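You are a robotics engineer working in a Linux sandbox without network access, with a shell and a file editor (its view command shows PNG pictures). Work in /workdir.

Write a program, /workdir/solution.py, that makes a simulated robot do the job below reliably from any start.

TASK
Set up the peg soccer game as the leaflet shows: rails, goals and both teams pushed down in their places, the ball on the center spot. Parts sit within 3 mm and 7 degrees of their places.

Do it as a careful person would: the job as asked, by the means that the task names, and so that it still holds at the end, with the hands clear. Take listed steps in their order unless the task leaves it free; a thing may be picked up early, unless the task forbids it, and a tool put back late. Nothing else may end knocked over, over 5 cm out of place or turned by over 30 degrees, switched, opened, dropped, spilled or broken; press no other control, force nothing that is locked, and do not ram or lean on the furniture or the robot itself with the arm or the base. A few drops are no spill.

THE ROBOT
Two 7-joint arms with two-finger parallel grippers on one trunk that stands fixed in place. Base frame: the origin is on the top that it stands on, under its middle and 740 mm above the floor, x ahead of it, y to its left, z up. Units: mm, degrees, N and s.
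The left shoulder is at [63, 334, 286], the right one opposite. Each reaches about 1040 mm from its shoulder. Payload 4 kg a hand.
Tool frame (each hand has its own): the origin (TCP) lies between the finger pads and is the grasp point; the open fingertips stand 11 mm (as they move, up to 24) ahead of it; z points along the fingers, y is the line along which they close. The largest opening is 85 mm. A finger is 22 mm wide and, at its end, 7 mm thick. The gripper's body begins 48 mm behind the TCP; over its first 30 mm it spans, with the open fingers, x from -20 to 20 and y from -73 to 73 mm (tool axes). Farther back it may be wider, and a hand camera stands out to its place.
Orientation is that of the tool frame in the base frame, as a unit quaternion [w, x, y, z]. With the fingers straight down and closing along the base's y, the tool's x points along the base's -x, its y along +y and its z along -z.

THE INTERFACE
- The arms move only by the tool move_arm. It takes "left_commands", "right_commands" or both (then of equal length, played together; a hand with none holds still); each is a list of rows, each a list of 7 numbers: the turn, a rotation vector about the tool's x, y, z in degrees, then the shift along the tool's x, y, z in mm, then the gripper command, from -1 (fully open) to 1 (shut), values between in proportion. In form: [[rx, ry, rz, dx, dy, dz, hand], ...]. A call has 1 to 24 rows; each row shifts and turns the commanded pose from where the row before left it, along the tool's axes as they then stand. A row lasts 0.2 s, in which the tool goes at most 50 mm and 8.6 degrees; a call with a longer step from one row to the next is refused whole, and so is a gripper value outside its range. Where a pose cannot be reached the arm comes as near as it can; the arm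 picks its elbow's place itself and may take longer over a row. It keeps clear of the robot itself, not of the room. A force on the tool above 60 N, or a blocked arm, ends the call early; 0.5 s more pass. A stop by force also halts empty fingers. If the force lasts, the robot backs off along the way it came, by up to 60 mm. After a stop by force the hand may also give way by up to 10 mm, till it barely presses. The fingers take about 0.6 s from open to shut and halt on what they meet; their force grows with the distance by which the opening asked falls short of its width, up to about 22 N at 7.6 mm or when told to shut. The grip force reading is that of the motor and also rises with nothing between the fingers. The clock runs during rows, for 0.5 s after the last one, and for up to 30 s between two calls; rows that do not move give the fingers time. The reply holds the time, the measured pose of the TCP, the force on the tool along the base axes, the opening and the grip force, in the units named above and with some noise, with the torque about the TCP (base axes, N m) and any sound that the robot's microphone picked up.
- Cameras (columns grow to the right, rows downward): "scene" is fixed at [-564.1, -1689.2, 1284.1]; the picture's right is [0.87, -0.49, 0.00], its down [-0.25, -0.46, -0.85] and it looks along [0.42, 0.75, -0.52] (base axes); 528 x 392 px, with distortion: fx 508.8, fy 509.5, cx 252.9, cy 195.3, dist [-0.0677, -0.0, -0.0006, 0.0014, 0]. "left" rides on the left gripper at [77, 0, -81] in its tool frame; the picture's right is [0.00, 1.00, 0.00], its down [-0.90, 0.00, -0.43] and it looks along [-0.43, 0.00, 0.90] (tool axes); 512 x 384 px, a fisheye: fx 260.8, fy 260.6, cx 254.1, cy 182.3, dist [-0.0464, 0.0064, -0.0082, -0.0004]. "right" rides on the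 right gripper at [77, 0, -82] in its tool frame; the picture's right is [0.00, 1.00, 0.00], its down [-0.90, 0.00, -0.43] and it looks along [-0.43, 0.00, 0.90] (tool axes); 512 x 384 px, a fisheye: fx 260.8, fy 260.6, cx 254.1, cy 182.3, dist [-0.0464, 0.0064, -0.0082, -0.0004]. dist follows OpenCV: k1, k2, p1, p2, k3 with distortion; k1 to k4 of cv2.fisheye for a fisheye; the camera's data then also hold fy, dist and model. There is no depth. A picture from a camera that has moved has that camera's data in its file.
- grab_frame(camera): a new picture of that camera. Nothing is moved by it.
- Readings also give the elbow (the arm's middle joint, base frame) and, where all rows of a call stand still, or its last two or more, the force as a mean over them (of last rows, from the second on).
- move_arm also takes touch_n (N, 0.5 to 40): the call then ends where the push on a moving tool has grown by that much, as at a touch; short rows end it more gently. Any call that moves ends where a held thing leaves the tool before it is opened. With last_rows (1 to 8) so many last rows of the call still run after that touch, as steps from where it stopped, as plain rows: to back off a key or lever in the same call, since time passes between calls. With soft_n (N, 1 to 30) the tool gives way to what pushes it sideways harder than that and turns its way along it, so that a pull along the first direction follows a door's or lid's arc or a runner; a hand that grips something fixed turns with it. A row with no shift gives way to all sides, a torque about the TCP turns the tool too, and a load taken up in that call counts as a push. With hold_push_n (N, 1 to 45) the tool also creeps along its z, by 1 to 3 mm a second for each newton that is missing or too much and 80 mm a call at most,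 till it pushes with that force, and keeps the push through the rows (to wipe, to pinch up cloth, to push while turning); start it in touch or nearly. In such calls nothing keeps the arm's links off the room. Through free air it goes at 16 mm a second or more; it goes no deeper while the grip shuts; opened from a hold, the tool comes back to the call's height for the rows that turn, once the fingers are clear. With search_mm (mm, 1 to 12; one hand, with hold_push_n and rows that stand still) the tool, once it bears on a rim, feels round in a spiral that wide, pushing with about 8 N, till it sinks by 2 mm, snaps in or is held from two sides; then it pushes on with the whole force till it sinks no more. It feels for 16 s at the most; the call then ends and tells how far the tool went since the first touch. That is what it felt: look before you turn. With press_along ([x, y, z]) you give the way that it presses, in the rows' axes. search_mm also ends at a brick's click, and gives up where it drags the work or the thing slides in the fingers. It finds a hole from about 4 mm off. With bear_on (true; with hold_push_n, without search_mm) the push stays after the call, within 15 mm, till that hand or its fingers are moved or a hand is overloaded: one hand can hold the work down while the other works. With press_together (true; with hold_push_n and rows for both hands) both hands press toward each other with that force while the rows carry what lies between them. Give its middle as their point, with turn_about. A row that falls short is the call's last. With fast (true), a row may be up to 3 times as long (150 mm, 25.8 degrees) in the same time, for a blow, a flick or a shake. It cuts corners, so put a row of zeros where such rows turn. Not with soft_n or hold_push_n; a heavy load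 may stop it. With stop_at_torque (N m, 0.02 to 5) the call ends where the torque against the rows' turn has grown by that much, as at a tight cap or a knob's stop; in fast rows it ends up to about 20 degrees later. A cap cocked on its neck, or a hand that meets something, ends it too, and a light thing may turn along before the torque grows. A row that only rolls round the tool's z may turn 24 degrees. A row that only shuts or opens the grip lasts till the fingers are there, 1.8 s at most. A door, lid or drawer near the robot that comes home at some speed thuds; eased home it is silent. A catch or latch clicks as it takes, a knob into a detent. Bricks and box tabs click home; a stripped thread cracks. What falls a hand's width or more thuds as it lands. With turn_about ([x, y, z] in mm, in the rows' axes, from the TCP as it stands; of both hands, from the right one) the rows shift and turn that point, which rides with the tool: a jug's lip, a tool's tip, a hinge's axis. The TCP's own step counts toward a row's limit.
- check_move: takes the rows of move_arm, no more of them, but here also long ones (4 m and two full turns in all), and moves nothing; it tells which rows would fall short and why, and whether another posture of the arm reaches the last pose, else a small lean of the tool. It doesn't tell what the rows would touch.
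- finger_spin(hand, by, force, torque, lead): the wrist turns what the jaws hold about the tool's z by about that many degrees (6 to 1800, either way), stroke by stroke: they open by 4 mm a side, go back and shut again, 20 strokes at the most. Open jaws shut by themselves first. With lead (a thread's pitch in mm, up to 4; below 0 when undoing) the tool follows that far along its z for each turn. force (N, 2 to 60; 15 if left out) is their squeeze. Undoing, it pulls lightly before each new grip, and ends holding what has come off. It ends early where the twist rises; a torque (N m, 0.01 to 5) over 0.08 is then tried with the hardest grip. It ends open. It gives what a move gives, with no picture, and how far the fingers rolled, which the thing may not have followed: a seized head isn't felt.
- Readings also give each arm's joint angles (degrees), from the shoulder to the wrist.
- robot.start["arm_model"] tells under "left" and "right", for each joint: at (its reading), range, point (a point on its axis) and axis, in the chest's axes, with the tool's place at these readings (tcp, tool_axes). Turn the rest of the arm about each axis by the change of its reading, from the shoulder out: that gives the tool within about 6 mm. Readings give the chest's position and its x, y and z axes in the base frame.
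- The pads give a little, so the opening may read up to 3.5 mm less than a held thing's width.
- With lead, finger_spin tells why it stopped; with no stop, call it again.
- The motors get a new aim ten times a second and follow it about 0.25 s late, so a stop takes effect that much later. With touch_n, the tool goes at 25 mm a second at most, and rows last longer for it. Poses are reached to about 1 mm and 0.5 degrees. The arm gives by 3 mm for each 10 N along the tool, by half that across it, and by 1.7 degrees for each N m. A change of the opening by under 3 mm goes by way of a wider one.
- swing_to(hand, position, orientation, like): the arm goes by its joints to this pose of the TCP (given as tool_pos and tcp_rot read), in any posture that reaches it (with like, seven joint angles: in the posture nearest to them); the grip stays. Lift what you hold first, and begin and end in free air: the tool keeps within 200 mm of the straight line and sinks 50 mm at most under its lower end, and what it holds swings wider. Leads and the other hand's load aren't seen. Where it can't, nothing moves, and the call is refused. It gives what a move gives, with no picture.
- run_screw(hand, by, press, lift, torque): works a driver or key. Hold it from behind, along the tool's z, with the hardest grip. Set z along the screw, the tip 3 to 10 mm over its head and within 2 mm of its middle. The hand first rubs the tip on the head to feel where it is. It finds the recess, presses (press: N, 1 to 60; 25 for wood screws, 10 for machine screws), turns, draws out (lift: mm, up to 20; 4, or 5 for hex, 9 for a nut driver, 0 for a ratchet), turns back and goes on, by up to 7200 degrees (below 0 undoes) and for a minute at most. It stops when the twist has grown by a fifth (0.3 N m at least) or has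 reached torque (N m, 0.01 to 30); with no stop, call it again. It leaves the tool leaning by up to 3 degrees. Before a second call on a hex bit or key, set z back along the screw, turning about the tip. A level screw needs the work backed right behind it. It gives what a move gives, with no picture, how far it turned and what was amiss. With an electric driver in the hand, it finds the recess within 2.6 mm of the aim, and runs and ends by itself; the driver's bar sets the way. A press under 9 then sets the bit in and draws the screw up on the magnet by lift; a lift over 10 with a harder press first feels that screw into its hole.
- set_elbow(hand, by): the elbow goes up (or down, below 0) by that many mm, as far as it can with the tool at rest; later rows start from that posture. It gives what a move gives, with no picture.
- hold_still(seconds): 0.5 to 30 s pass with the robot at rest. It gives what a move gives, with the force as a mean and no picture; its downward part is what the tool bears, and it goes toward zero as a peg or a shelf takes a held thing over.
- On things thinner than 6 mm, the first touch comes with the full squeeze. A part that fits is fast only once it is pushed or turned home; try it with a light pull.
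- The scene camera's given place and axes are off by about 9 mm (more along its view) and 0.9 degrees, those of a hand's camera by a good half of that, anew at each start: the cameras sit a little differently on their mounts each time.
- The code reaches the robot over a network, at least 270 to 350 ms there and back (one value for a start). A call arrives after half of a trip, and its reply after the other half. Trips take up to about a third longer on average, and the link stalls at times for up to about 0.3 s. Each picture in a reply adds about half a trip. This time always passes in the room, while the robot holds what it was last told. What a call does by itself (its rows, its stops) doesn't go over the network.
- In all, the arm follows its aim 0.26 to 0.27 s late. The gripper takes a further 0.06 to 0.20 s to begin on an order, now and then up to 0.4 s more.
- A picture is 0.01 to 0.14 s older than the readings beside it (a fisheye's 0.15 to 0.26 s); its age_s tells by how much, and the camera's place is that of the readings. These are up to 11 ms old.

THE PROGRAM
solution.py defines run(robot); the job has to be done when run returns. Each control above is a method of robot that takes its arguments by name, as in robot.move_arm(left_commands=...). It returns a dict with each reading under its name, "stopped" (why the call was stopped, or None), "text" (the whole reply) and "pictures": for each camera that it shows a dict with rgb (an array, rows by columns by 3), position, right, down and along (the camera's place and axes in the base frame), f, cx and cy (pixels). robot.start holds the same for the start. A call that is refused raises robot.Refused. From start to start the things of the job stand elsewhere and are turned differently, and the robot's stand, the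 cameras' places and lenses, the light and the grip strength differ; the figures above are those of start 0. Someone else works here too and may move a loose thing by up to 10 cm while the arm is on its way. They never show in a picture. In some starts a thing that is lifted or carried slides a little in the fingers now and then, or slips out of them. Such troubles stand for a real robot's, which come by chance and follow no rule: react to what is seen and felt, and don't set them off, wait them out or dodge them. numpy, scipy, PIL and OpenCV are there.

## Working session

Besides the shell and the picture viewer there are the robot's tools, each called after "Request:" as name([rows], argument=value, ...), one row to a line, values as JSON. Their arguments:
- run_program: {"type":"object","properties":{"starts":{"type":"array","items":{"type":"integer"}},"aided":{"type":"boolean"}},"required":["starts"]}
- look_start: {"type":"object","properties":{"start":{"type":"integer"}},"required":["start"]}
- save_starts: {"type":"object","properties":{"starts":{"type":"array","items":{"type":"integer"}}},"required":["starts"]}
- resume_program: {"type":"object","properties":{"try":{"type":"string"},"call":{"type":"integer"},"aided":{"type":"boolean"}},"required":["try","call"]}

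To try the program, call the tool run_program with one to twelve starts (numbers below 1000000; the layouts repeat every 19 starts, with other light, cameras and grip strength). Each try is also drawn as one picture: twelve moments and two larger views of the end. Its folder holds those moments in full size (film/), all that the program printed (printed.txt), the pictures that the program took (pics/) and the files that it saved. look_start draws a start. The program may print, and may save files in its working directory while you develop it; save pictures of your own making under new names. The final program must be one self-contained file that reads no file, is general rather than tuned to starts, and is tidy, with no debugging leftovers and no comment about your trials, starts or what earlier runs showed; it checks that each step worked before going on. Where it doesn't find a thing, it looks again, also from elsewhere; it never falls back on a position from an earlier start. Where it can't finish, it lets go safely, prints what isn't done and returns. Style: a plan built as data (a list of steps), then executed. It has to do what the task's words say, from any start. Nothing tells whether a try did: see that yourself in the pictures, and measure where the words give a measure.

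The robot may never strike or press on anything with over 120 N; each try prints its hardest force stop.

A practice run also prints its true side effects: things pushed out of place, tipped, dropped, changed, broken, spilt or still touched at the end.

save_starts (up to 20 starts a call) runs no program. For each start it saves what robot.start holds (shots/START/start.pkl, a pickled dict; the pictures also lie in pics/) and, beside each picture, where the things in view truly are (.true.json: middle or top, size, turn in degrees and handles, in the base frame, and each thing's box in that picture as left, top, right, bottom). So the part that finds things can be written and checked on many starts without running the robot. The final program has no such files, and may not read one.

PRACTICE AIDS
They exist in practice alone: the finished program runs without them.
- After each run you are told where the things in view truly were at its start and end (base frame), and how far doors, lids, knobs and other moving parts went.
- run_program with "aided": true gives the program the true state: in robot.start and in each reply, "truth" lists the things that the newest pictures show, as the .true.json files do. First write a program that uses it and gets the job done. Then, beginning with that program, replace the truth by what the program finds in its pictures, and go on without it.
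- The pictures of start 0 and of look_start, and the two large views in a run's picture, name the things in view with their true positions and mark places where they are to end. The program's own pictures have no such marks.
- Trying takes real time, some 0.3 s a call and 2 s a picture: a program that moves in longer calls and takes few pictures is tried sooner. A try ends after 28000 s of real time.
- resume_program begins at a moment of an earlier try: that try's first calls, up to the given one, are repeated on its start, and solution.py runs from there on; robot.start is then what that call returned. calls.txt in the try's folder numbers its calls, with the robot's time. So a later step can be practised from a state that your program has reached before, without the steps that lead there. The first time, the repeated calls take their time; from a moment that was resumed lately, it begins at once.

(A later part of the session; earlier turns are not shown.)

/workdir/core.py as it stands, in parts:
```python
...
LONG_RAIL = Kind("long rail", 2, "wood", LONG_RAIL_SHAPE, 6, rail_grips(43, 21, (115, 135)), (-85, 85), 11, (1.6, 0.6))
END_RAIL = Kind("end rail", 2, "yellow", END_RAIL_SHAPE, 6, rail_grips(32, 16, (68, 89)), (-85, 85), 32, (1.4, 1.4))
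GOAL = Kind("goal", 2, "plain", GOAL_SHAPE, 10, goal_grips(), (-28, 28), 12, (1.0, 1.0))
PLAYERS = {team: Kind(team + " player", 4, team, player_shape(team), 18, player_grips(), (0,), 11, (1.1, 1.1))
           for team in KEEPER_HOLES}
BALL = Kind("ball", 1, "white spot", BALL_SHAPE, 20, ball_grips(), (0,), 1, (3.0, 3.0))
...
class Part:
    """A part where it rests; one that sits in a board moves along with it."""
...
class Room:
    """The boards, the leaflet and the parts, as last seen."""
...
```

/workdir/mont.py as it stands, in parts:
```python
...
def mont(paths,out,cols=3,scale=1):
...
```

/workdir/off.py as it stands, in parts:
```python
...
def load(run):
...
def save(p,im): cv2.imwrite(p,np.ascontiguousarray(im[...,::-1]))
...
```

```bash
cd /workdir && for s in 9 10 12; do echo "## $s"; grep -v "board\|found\|own view\|calib\|leaflet\|  push" runs/015_start$s/trace.txt | cut -c1-170 | head -75; done
```

```text
## 9
[66 t135 c41] === step far long rail
[69 t173 c43] pick long rail right [283.48 -58.07  51.49] (1.19 [-0. -0.]) 0.00 6
[74 t182 c43] closed 6.50 [ 0.05 -0.11 -0.04] [ 1.11 -0.92  0.49]
[86 t207 c45] shown 0.87 276 [0.63 0.72 0.04] [ 0.71  0.26 -0.04]
[86 t207 c48] trouble: the left hand finds no clear way
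[86 t207 c53] no way right [ 340.08 -177.51  130.  ] (30.00 [ 0.03 -0.05])
[86 t207 c55] no way right [ 340.08 -177.51  130.  ] (50.00 [ 0.04 -0.04])
[86 t207 c57] no way right [290.08   0.   180.  ] (130.00 [0.04 0.04])
[86 t207 c58] no way right [290.08   0.   180.  ] (150.00 [0.03 0.05])
[86 t207 c60] no way right [ 290.08 -177.51  130.  ] (70.00 [ 0.05 -0.02])
[86 t207 c62] no way right [ 290.08 -177.51  130.  ] (90.00 [ 0.06 -0.  ])
[86 t207 c63] no way right [ 290.08 -177.51  130.  ] (110.00 [0.05 0.02])
[86 t207 c65] no way right [ 290.08 -177.51  130.  ] (40.00 [34.47 28.93])
[86 t207 c66] no way right [ 340.08 -177.51  130.  ] (20.00 [42.29 15.39])
[86 t207 c68] no way right [ 290.08 -355.01  130.  ] (-0.00 [45.  0.])
[86 t207 c69] no way right [ 290.08 -355.01  130.  ] (-140.00 [34.47 28.93])
[86 t207 c71] no way right [ 340.08 -177.51  130.  ] (-120.00 [22.5  38.97])
[86 t207 c73] no way right [ 290.08 -355.01  165.  ] (15.00 [-0. -0.])
[86 t207 c74] no way right [ 290.08 -355.01  165.  ] (-15.00 [-0.  0.])
[86 t207 c76] no way right [ 290.08 -177.51  165.  ] (165.00 [ 0. -0.])
[86 t207 c77] no way right [290.08   0.   165.  ] (-165.00 [0. 0.])
[86 t207 c78] trouble: the left hand finds no clear way
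[86 t207 c84] no way right [ 340.08 -177.51  130.  ] (30.00 [ 0.03 -0.05])
[86 t207 c85] no way right [ 340.08 -177.51  130.  ] (50.00 [ 0.04 -0.04])
[86 t207 c87] no way right [290.08   0.   180.  ] (130.00 [0.04 0.04])
[86 t207 c88] no way right [290.08   0.   180.  ] (150.00 [0.03 0.05])
[86 t207 c90] no way right [ 290.08 -177.51  130.  ] (70.00 [ 0.05 -0.02])
[86 t207 c91] no way right [ 290.08 -177.51  130.  ] (90.00 [ 0.06 -0.  ])
[86 t207 c93] no way right [ 290.08 -177.51  130.  ] (110.00 [0.05 0.02])
[86 t207 c94] no way right [ 290.08 -177.51  130.  ] (40.00 [34.47 28.93])
[86 t207 c96] no way right [ 340.08 -177.51  130.  ] (20.00 [42.29 15.39])
[86 t207 c97] no way right [ 290.08 -355.01  130.  ] (-0.00 [45.  0.])
[86 t207 c99] no way right [ 290.08 -355.01  130.  ] (-140.00 [34.47 28.93])
[86 t207 c100] no way right [ 340.08 -177.51  130.  ] (-120.00 [22.5  38.97])
[86 t207 c102] no way right [ 290.08 -355.01  165.  ] (15.00 [-0. -0.])
[86 t207 c104] no way right [ 290.08 -355.01  165.  ] (-15.00 [-0.  0.])
[86 t207 c105] no way right [ 290.08 -177.51  165.  ] (165.00 [ 0. -0.])
[86 t207 c107] no way right [290.08   0.   165.  ] (-165.00 [0. 0.])
[86 t207 c109] trouble: the left hand finds no clear way
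[86 t207 c114] no way right [ 340.08 -177.51  130.  ] (30.00 [ 0.03 -0.05])
[86 t207 c116] no way right [ 340.08 -177.51  130.  ] (50.00 [ 0.04 -0.04])
[86 t207 c118] no way right [290.08   0.   180.  ] (130.00 [0.04 0.04])
[86 t207 c120] no way right [290.08   0.   180.  ] (150.00 [0.03 0.05])
[86 t207 c121] no way right [ 290.08 -177.51  130.  ] (70.00 [ 0.05 -0.02])
[86 t207 c123] no way right [ 290.08 -177.51  130.  ] (90.00 [ 0.06 -0.  ])
[86 t207 c125] no way right [ 290.08 -177.51  130.  ] (110.00 [0.05 0.02])
[86 t207 c126] no way right [ 290.08 -177.51  130.  ] (40.00 [34.47 28.93])
[86 t207 c128] no way right [ 340.08 -177.51  130.  ] (20.00 [42.29 15.39])
[86 t207 c130] no way right [ 290.08 -355.01  130.  ] (-0.00 [45.  0.])
[86 t207 c132] no way right [ 290.08 -355.01  130.  ] (-140.00 [34.47 28.93])
[86 t207 c134] no way right [ 340.08 -177.51  130.  ] (-120.00 [22.5  38.97])
[86 t207 c136] no way right [ 290.08 -355.01  165.  ] (15.00 [-0. -0.])
[86 t207 c137] no way right [ 290.08 -355.01  165.  ] (-15.00 [-0.  0.])
[86 t207 c139] no way right [ 290.08 -177.51  165.  ] (165.00 [ 0. -0.])
[86 t207 c141] no way right [290.08   0.   165.  ] (-165.00 [0. 0.])
[86 t207 c143] trouble: the left hand finds no clear way
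[86 t207 c148] no way right [ 340.08 -177.51  130.  ] (30.00 [ 0.03 -0.05])
[86 t207 c150] no way right [ 340.08 -177.51  130.  ] (50.00 [ 0.04 -0.04])
[86 t207 c152] no way right [290.08   0.   180.  ] (130.00 [0.04 0.04])
[86 t207 c153] no way right [290.08   0.   180.  ] (150.00 [0.03 0.05])
[86 t207 c155] no way right [ 290.08 -177.51  130.  ] (70.00 [ 0.05 -0.02])
[86 t207 c157] no way right [ 290.08 -177.51  130.  ] (90.00 [ 0.06 -0.  ])
[86 t207 c158] no way right [ 290.08 -177.51  130.  ] (110.00 [0.05 0.02])
[86 t207 c160] no way right [ 290.08 -177.51  130.  ] (40.00 [34.47 28.93])
[86 t207 c162] no way right [ 340.08 -177.51  130.  ] (20.00 [42.29 15.39])
[86 t207 c164] no way right [ 290.08 -355.01  130.  ] (-0.00 [45.  0.])
[86 t207 c165] no way right [ 290.08 -355.01  130.  ] (-140.00 [34.47 28.93])
[86 t207 c167] no way right [ 340.08 -177.51  130.  ] (-120.00 [22.5  38.97])
[86 t207 c168] no way right [ 290.08 -355.01  165.  ] (15.00 [-0. -0.])
[86 t207 c170] no way right [ 290.08 -355.01  165.  ] (-15.00 [-0.  0.])
[86 t207 c172] no way right [ 290.08 -177.51  165.  ] (165.00 [ 0. -0.])
[86 t207 c173] no way right [290.08   0.   165.  ] (-165.00 [0. 0.])
[86 t207 c175] trouble: the left hand finds no clear way
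[86 t207 c180] no way right [ 340.08 -177.51  130.  ] (30.00 [ 0.03 -0.05])
[86 t207 c182] no way right [ 340.08 -177.51  130.  ] (50.00 [ 0.04 -0.04])
## 10
[67 t149 c63] === step far long rail
[70 t187 c65] pick long rail right [300.29 259.59  51.49] (173.50 [ 0. -0.]) 0.00 6
[75 t196 c65] closed 6.50 [ 0.09 -0.07  0.25] [0.04 0.52 1.19]
[75 t196 c65] INJECT drop long rail row 3 of 4
[85 t214 c70] shown 0.92 294 [ -0.17  -0.   -13.46] [-0.13  0.07  0.39]
[93 t236 c71] touch 0.59 [ 0.38 -0.27] 0.21 [-0.2 -0.1 -0.1] [0.02 0.08 0.01]
[98 t243 c71] in place long rail 1 0.67 124 0.71
[98 t243 c71] === step near long rail
[100 t250 c72] pick long rail right [304.61 293.47  51.49] (173.69 [ 0. -0.]) 0.00 6
[105 t258 c73] closed 6.50 [ 0.07 -0.05 -0.04] [1.16 0.42 0.69]
[106 t260 c73] INJECT drop long rail row 3 of 6
[108 t265 c73] look for long rail [304.68 294.96  64.99]
[126 t304 c105] fallen long rail [286.48 296.68  25.73] [-0.99  0.1   0.  ] [-0.   -0.02  1.  ] 0.66 186
[142 t369 c128] fallen long rail [306.57 295.32  20.66] [-0.99  0.1  -0.  ] [0.01 0.16 0.99] 0.79 197
[142 t369 c136] trouble: the long rail slipped out of the fingers
[148 t418 c141] pick long rail left [441.27 286.1   51.56] (-6.01 [-9.1   0.83]) 11.12 6
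[150 t420 c141] refit long rail [303.09 291.97  -0.56] [-3.17  0.06  0.  ] 0.90 111
[153 t425 c141] refit long rail [302.26 292.53  -0.56] [-0.82  0.55  0.  ] 0.72 48
[155 t429 c141] closed 6.40 [-0.15  0.25  0.57] [ 0.34 -0.74  0.35]
[165 t446 c145] shown 0.56 155 [ 11.39  -0.66 -22.35] [  0.11 -12.28   0.18]
[173 t470 c146] touch 4.50 [4.07 1.17] 0.49 [ 3.8  0.7 11.3] [-0.03  0.21 -0.04]
[188 t506 c148] finger on right [ 0.87  0.23 26.3 ] [0.2 0.9 0.9]
[188 t506 c148] pressed 26.29
[194 t517 c149] finger on right [ 0.37 -0.17 26.1 ] [ 0.3 -0.5  0.7]
[194 t517 c149] pressed 26.09
[198 t522 c149] in place long rail 1 0.25 32 0.99
[207 t538 c150] in place long rail 3 0.14 56 2.65
[207 t538 c150] look for long rail [279.6   -5.17  28.5 ]
[221 t566 c182] fallen long rail [280.14  -9.08  53.74] [ 0.03 -0.99  0.16] [0.05 0.16 0.99] 0.76 399
[235 t625 c204] fallen long rail [280.38  -8.73  54.05] [-0.03  0.99 -0.16] [0.07 0.16 0.98] 0.78 418
[235 t625 c207] trouble: the near long rail is not in its place
[237 t656 c208] pick long rail right [282.2   -4.66  78.64] (91.20 [-9.37  4.19]) 0.00 6
[239 t657 c208] refit long rail [278.4  -12.47  32.9 ] [-0.41 -0.25  0.  ] 0.59 98
[242 t662 c208] refit long rail [278.34  -1.85  32.9 ] [-0.06 10.62  0.  ] 0.83 60
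[244 t666 c208] closed 6.40 [ 0.28 -0.01 -0.05] [-0.12  0.38  0.54]
[254 t684 c209] shown 0.72 231 [-0.62  0.11 -0.94] [ 0.24 -0.05  0.33]
[262 t700 c209] touch 26.42 [ 0.19 -0.24] 0.03 [ 0.5 -0.   2.5] [-0.03  0.12  0.02]
[272 t716 c214] shown 0.90 294 [-14.4    0.2    3.18] [ 0.17 10.91 -0.14]
[292 t763 c216] trouble: the right arm did not arrive: it fell short
[302 t794 c221] hand over right [389.3  -4.  124.1] (59.63 [22.34 39.11]) 9.00 32
[305 t796 c222]   seen 0.29 48 [ 0.17  1.31 -2.73] [ 1.19 -1.63  0.34]
[308 t803 c222] trouble: the fingers met the long rail too early
[317 t830 c227] hand over right [390.8  -2.9 128.2] (59.63 [22.28 39.21]) 9.00 32
[320 t831 c227]   seen 0.22 36 [-1.41  0.97  0.41] [ 1.37 -0.7  -0.25]
[323 t838 c227] trouble: the fingers met the long rail too early
[332 t866 c231] hand over right [390.8  -2.7 128.4] (59.91 [22.34 39.21]) 9.00 32
[335 t867 c232]   seen 0.16 24 [ 0.26  0.4  -1.3 ] [ 0.43 -1.62 -0.21]
[338 t874 c232] trouble: the fingers met the long rail too early
[347 t902 c237] hand over right [392.1  -3.8 127.8] (60.01 [22.26 39.07]) 9.00 32
[350 t903 c237]   seen 0.27 45 [ 0.86 -1.07 -1.55] [-1.38 -1.5  -0.23]
[353 t910 c237] trouble: the fingers met the long rail too early
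[362 t937 c242] hand over right [392.6  -4.  127.4] (60.29 [22.32 39.07]) 9.00 32
[365 t938 c243]   seen 0.28 46 [ 0.62 -1.06 -1.81] [-1.44 -1.65 -0.2 ]
[368 t946 c243] trouble: the fingers met the long rail too early
## 12
[58 t113 c57] === step far long rail
[61 t151 c59] pick long rail right [275.94 230.14  51.49] (0.93 [-0. -0.]) 0.00 6
[66 t159 c59] closed 6.40 [-0.1   0.55  0.02] [ 0.83 -0.57  0.09]
[76 t177 c60] shown 0.86 276 [ 0.1  -0.16 -0.77] [ 0.02 -0.04 -0.35]
[84 t196 c61] touch -0.75 [0.04 0.43] -0.18 [ 0.3 -0.   0.5] [ 0.01 -0.01 -0.04]
[89 t202 c61] in place long rail 1 0.61 103 0.24
[89 t202 c61] === step near long rail
[91 t209 c62] pick long rail right [276.41 263.42  51.49] (-179.56 [0. 0.]) 0.00 6
[96 t217 c63] closed 6.60 [-0.06  0.05  0.01] [-0.05  0.    1.99]
[99 t221 c63] INJECT drop long rail row 11 of 16
[101 t229 c63] look for long rail [345.79  27.6  154.09]
[115 t256 c95] fallen long rail [339.14 -43.21  47.1 ] [-0.97  0.22 -0.11] [-0.12 -0.02  0.99] 0.83 346
[129 t314 c115] fallen long rail [339.62 -43.08  47.74] [-0.97  0.22 -0.11] [-0.12 -0.02  0.99] 0.83 415
[129 t314 c116] trouble: the long rail slipped out of the fingers
[131 t338 c117] pick long rail right [336.62 -43.59  72.54] (167.44 [ 1.18 -6.89]) 0.00 6
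[133 t340 c118] refit long rail [338.43 -41.01  26.4 ] [-3.77  1.63  0.  ] 0.58 93
[136 t345 c118] refit long rail [335.37 -39.87  26.4 ] [-3.06  1.14  0.  ] 0.79 58
[138 t348 c118] closed 6.60 [-0.15  0.1   0.02] [-1.21 -0.11 -0.33]
[148 t364 c119] shown 0.90 290 [-6.92 -0.02  0.03] [-0.16  0.26  0.3 ]
[156 t383 c119] touch 0.56 [0.47 0.31] 0.13 [ 0.3  0.7 -0.2] [ 0.14  0.17 -0.11]
[161 t390 c120] in place long rail 1 0.70 112 0.84
[161 t390 c120] === step end rail at the red end
[164 t398 c122] pick end rail right [277.3  162.2   44.49] (-179.64 [0. 0.]) 0.00 6
[169 t406 c122] closed 6.40 [-0.12 -0.08 -0.01] [-0.59 -0.12  0.39]
[180 t424 c126] shown 0.68 269 [ 0.02  0.15 -2.05] [ 0.54 -1.77 -0.12]
[189 t449 c126] touch 0.36 [-0.01 -1.19] 0.16 [ 0.4  0.9 -1.5] [ 0.01 -0.03 -0.  ]
[195 t457 c127] in place end rail 1 0.69 136 1.50
[195 t457 c127] === step end rail at the blue end
[198 t464 c129] pick end rail right [277.15 196.51  44.49] (-179.41 [0. 0.]) 0.00 6
[203 t472 c129] closed 6.50 [ 0.06  0.12 -0.06] [1.75 1.07 0.29]
[206 t476 c129] INJECT drop end rail row 1 of 13
[208 t481 c129] look for end rail [293.37 165.58 130.  ]
[222 t508 c151] fallen end rail [ 365.28 -209.48   21.  ] [ 1.   -0.01  0.  ] [-0.01 -1.    0.  ] 0.86 95
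[236 t561 c169] fallen end rail [ 364.02 -222.28   16.77] [ 1.  0. -0.] [-0.    1.    0.07] 0.42 217
[250 t605 c194] fallen end rail [318.47 125.67  79.37] [-0.54 -0.69  0.48] [0.15 0.48 0.86] 0.37 119
[264 t658 c215] fallen end rail [272.72 166.01  13.85] [-1.   -0.01  0.01] [ 0.01 -0.94  0.33] 0.85 300
[264 t658 c218] trouble: the end rail slipped out of the fingers
[270 t701 c269] finger on right [ 0.53 -0.11 -1.43] [-0.2 -0.2  1. ]
[270 t701 c269] drag end rail [50.    0.42  0.  ]
[271 t705 c269]   dragged [-1.8  0.2  3.6]
[272 t707 c269] look for end rail [322.71 166.44  13.85]
[289 t742 c298] fallen end rail [299.97 164.77  10.29] [-1.   -0.04 -0.01] [ 0.03 -0.88  0.47] 0.81 258
[302 t790 c315] fallen end rail [296.62 164.05   8.81] [-1.   -0.04 -0.  ] [ 0.03 -0.8   0.6 ] 0.86 340
[302 t790 c480] trouble: no end rail can be taken to its place
[302 t790 c646] trouble: no end rail can be taken to its place
[302 t790 c807] trouble: no end rail can be taken to its place
[302 t790 c961] trouble: no end rail can be taken to its place
[302 t790 c1110] trouble: no end rail can be taken to its place
[302 t790 c1268] trouble: no end rail can be taken to its place
[302 t790 c1427] trouble: no end rail can be taken to its place
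```

View /workdir/runs/015_start10/film.png

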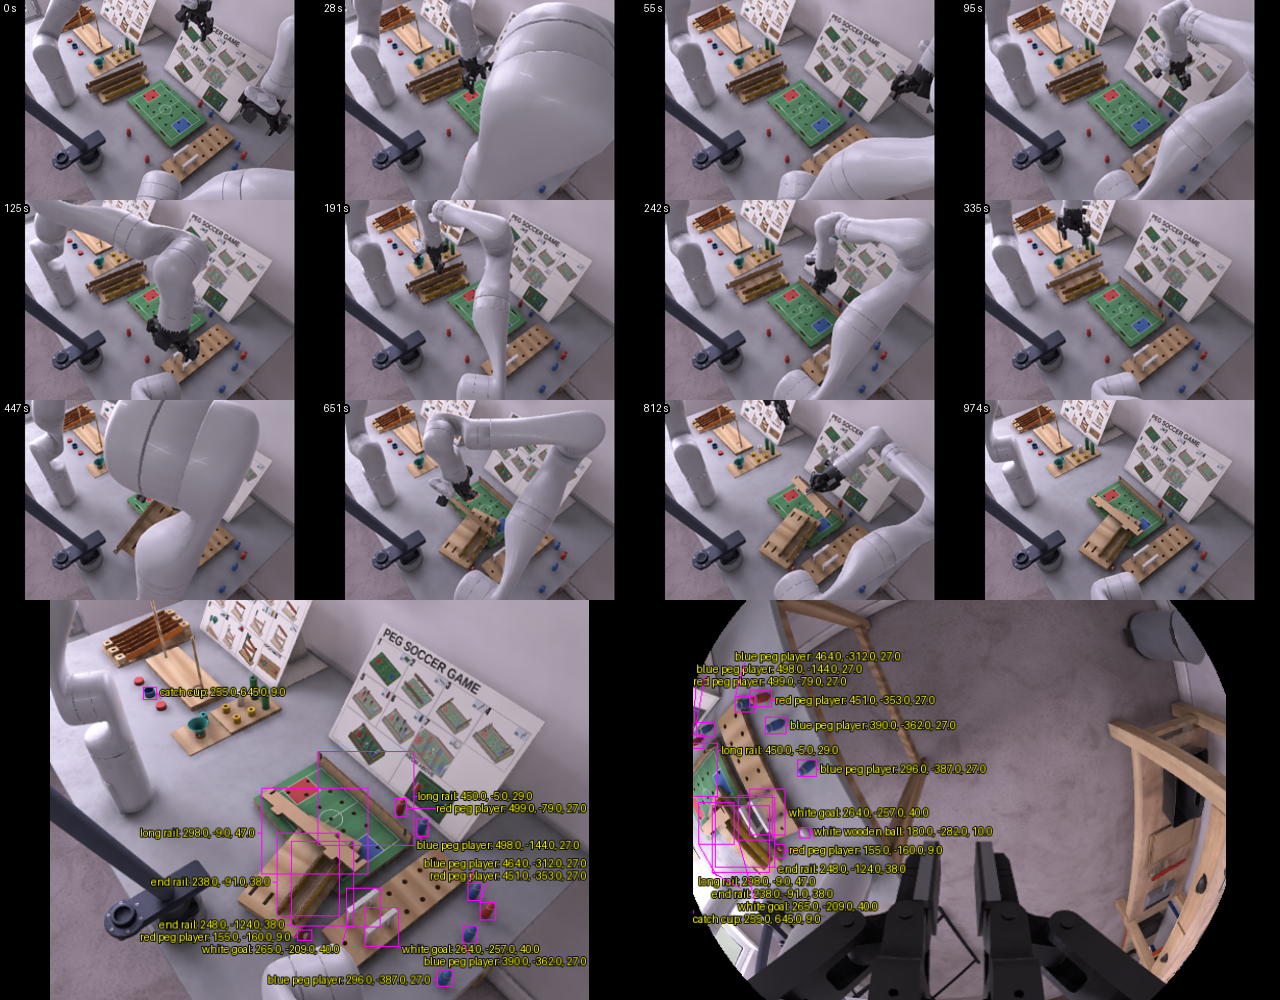

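```bash
cd /workdir && cat mont.py showlog.py; ls runs/015_start10/pics | head -100 | tr '\n' ' '; sed -n 100,175p runs/015_start10/calls.txt | cut -c1-150 | head -5
```

```text
import cv2,numpy as np,sys
def mont(paths,out,cols=3,scale=1):
    ims=[cv2.imread(p) for p in paths]
    h=max(i.shape[0] for i in ims); w=max(i.shape[1] for i in ims)
    rows=(len(ims)+cols-1)//cols
    M=np.zeros((rows*h,cols*w,3),np.uint8)
    for k,i in enumerate(ims):
        r,c=divmod(k,cols); M[r*h:r*h+i.shape[0],c*w:c*w+i.shape[1]]=i
    if scale!=1: M=cv2.resize(M,None,fx=scale,fy=scale,interpolation=cv2.INTER_CUBIC)
    cv2.imwrite(out,M)
if __name__=='__main__':
    mont(sys.argv[4:],sys.argv[1],int(sys.argv[2]),float(sys.argv[3]))
import pickle,sys,numpy as np
sys.path.insert(0,'/workdir')
log,extra=pickle.load(open(sys.argv[1]+'/log.pkl','rb'))
a,b=int(sys.argv[2]),int(sys.argv[3])
for i,(n,kw,r) in enumerate(log):
    if not a<=i<b: continue
    h='left' if 'left_commands' in kw else 'right' if 'right_commands' in kw else kw.get('hand',kw.get('camera'))
    if n=='check_move': print(i,n,h,r['text'][:260].replace('\n',' '))
    elif n=='grab_frame': print(i,n,h)
    elif h: print(i,n,h,len(kw.get(h+'_commands',[])),r.get('t'),r[h+'_tool_pos'],r[h+'_joint angles'],r[h+'_elbow'],r[h+'_force'],r[h+'_gripper_width'],(r['stopped'] or '')[:60])
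000_left.json 000_left.png 000_right.json 000_right.png 000_scene.json 000_scene.png 010_left.json 010_left.png 014_left.json 014_left.png 018_left.json 018_left.png 022_left.json 022_left.png 026_left.json 026_left.png 036_right.json 036_right.png 039_right.json 039_right.png 043_right.json 043_right.png 047_right.json 047_right.png 051_right.json 051_right.png 057_right.json 057_right.png 061_right.json 061_right.png 064_right.json 064_right.png 075_left.json 075_left.png 080_left.json 080_left.png 087_right.json 087_right.png 093_right.json 093_right.png 103_right.json 103_right.png 106_left.json 106_left.png 109_left.json 109_left.png 116_right.json 116_right.png 124_right.json 124_right.png 128_right.json 128_right.png 138_right.json 138_right.png 148_left.json 148_left.png 152_left.json 152_left.png 155_left.json 155_left.png 159_left.json 159_left.png 162_left.json 162_left.png 166_left.json 166_left.png 173_right.json 173_right.png 182_left.json 182_left.png 186_left.json 186_left.png 193_left.json 193_left.png 196_right.json 196_right.png 199_right.json 199_right.png 205_left.json 205_left.png 234_right.json 234_right.png 238_right.json 238_right.png 241_right.json 241_right.png 244_right.json 244_right.png 247_right.json 247_right.png 252_right.json 252_right.png 256_right.json 256_right.png 259_right.json 259_right.png 263_right.json 263_right.png 266_right.json 266_right.png 100 250.0 s move_arm
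101 251.5 s move_arm
102 251.8 s grab_frame
103 253.4 s move_arm
104 256.7 s move_arm
```

```bash
cd /workdir && python3 showlog.py runs/015_start10 142 168 | grep move_arm | cut -c1-200; python3 mont.py v/a.png 3 0.9 runs/015_start10/pics/{148,152,155,159,162,166}_left.png; python3 showlog.py runs/015_start9 74 88 | cut -c1-230
```

```text
144 move_arm right 20 405.1 [567.6, -227.0, 253.6] [-28.4, 49.6, -81.2, 81.9, 51.3, 81.6, 72.0] [336.0, -491.0, 563.1] [1.1, 0.0, 0.3] 22.3 
145 move_arm right 20 410.1 [260.9, -642.0, 334.8] [-111.7, 32.0, -88.9, 90.4, 32.0, 89.2, 54.9] [-32.5, -528.4, 646.2] [0.3, 0.8, -0.3] 22.3 
147 move_arm left 13 414.2 [442.3, 291.9, 334.5] [24.8, 11.1, 32.7, 91.1, -14.8, 81.7, 15.8] [139.5, 299.4, 698.5] [0.2, 0.0, -0.3] 85.0 
148 move_arm left 15 418.0 [442.6, 294.4, 99.7] [16.9, 29.4, 26.0, 115.9, -31.6, 43.6, 36.5] [259.5, 273.8, 650.7] [-0.4, -0.1, 0.1] 85.0 
149 move_arm left 2 420.1 [442.6, 294.4, 99.8] [16.9, 29.4, 26.0, 115.9, -31.6, 43.6, 36.5] [259.5, 273.8, 650.7] [0.7, 1.2, -0.8] 21.7 
151 move_arm left 2 422.0 [438.6, 294.3, 99.5] [16.9, 29.0, 25.9, 116.6, -31.6, 43.1, 36.7] [262.3, 278.3, 649.7] [0.1, -0.1, 0.7] 21.7 
152 move_arm left 12 425.2 [439.2, 287.8, 50.2] [14.7, 35.2, 21.9, 118.7, -38.4, 35.7, 42.5] [303.0, 275.0, 625.0] [-0.2, -1.3, 0.1] 21.7 
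154 move_arm left 2 427.1 [437.7, 287.5, 51.1] [14.8, 35.0, 21.9, 119.0, -38.3, 35.6, 42.4] [298.3, 273.7, 628.6] [0.5, -0.1, -0.2] 21.7 
155 move_arm left 2 428.8 [437.7, 287.6, 51.1] [15.2, 35.0, 22.2, 119.0, -38.1, 35.5, 42.0] [296.0, 269.4, 628.7] [0.2, -0.1, 0.5] 6.4 
156 move_arm left 4 430.7 [438.1, 286.8, 66.5] [15.6, 33.1, 23.2, 118.2, -36.4, 38.2, 40.5] [286.5, 271.3, 637.7] [-0.3, -0.7, -1.5] 6.4 
157 move_arm left 6 432.8 [437.4, 287.3, 112.8] [18.7, 27.4, 26.9, 116.0, -30.3, 45.2, 34.1] [251.0, 273.6, 657.6] [0.1, -0.4, -2.4] 6.4 
159 move_arm left 16 437.4 [341.4, -7.3, 165.7] [69.7, 28.0, 28.8, 100.8, -16.3, 55.6, -19.4] [134.1, 142.6, 655.8] [-0.4, -0.4, -2.8] 6.4 
162 move_arm right 21 443.6 [227.3, -48.4, 261.6] [-51.4, 2.8, -78.8, 127.1, -41.1, 52.4, -76.5] [59.8, -349.1, 707.5] [-0.4, 0.3, 0.1] 22.3 
164 move_arm left 7 446.4 [339.2, -5.1, 163.9] [75.9, 29.4, 37.6, 101.7, -20.9, 56.3, -44.9] [114.2, 126.0, 651.3] [-0.3, 1.1, -1.8] 6.4 
167 move_arm right 18 455.3 [258.6, -645.2, 337.7] [-88.3, 11.7, -37.5, 90.3, 7.3, 80.6, -97.7] [53.9, -413.7, 698.0] [0.1, 0.2, -0.2] 22.3 
74 move_arm right 2 181.6 [284.5, -57.0, 51.0] [35.3, 33.5, -20.6, 122.8, 24.9, 27.6, -73.7] [252.3, -200.4, 637.9] [-0.2, -0.2, 0.6] 6.5 
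75 move_arm right 4 183.4 [283.6, -57.1, 65.5] [34.1, 31.6, -22.2, 122.3, 23.4, 30.0, -72.4] [242.6, -212.3, 646.3] [-0.4, -0.5, 0.3] 6.5 
76 move_arm right 6 185.4 [284.4, -57.6, 113.7] [29.0, 25.8, -28.3, 119.4, 19.2, 39.0, -68.6] [217.7, -247.5, 667.5] [-0.2, -0.6, 0.1] 6.5 
77 check_move right every row is in reach
78 move_arm right 16 190.0 [292.4, -357.1, 162.4] [-24.2, 4.0, -18.4, 134.2, 2.1, 42.1, -10.5] [82.4, -348.6, 706.9] [-0.7, -0.4, 0.4] 6.5 
79 grab_frame right
80 check_move left every row is in reach
81 move_arm left 16 196.4 [479.6, 264.9, 390.8] [32.4, 23.2, 56.9, 73.3, -33.4, 103.3, -93.6] [206.1, 243.0, 670.4] [0.4, 0.2, 0.9] 85.2 
82 move_arm left 16 200.5 [307.8, -279.5, 392.6] [75.6, 33.2, 39.5, 60.8, -52.0, 77.2, -113.7] [123.8, 101.7, 637.5] [0.7, 0.0, -0.2] 85.2 
83 move_arm left 10 204.1 [312.1, -281.8, 264.7] [75.7, 37.5, 35.8, 77.4, -58.4, 61.9, -99.0] [131.2, 80.6, 619.7] [0.2, 0.0, 0.0] 85.2 
84 grab_frame left
85 move_arm right 7 206.9 [288.8, -354.0, 166.3] [-25.3, 2.9, -20.1, 134.4, 1.9, 42.8, 18.7] [74.2, -342.1, 706.0] [0.3, -0.5, -0.3] 6.5 
86 grab_frame left
87 move_arm right 19 241.3 [288.9, -353.0, 125.0] [-26.3, 9.8, -22.9, 139.2, 7.6, 31.5, 12.2] [117.4, -365.7, 702.1] [-1.0, -0.7, 0.4] 6.5 stopped in row 16 (right hand): the force on the tool change
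```

View /workdir/v/a.png

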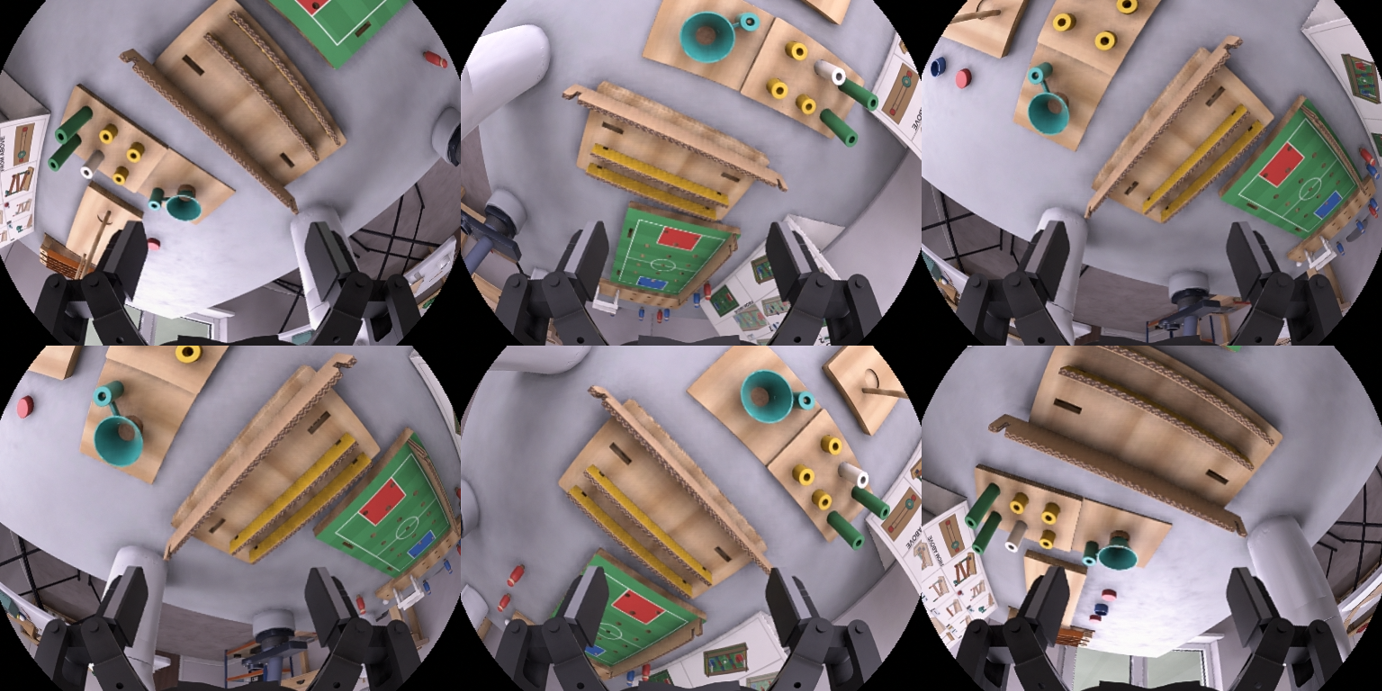

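```bash
cd /workdir && cat > offs.py <<'EOF'
"""rebuild the room of a logged run at a snapshot"""
from off import *
KINDS={k.name:k for k in (LONG_RAIL,END_RAIL,GOAL,BALL,*PLAYERS.values())}
def room_of(snap,room=None):
    calls,what,boards,leaflet,parts=snap
    room=room or Room([np.array([63,334.]),np.array([63,-334.])]); B={b.name:b for b in (room.pitch,room.rack,room.stand)}
    for b,p in zip(B.values(),boards): b.pose=p
    room.leaflet=leaflet; room.parts=[Part(KINDS[n],p,B.get(b),pl,sa) for n,p,b,pl,sa in parts]
    return room
EOF
cat > t5.py <<'EOF'
from offs import *
from mont import mont
views,extra,log=load('runs/015_start12')
for s in extra['snaps']: print(s[0],s[1][:3] if s[1][0]=='look_for' else s[1][:2])
vs=[v for v in views if 208<v.index<266]; print([v.index for v in vs])
for k,v in enumerate(vs): save(f'v/t{k}.png',v.raw)
mont([f'v/t{k}.png' for k in (0,1,2,3,12,13,14,15)],'v/a.png',4,0.8)
EOF
python3 t5.py
```

```text
58 ('candidates', 'long rail')
89 ('candidates', 'long rail')
101 ('look_for', 'long rail', array([345.79,  27.6 , 154.09]))
129 ('candidates', 'long rail')
161 ('candidates', 'end rail')
195 ('candidates', 'end rail')
208 ('look_for', 'end rail', array([293.37, 165.58, 130.  ]))
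264 ('candidates', 'end rail')
272 ('look_for', 'end rail', array([322.71, 166.44,  13.85]))
302 ('candidates', 'end rail')
302 ('candidates', 'end rail')
302 ('candidates', 'end rail')
302 ('candidates', 'end rail')
302 ('candidates', 'end rail')
302 ('candidates', 'end rail')
302 ('candidates', 'end rail')
[211, 215, 219, 222, 225, 228, 232, 236, 239, 243, 247, 250, 253, 256, 260, 264]
```

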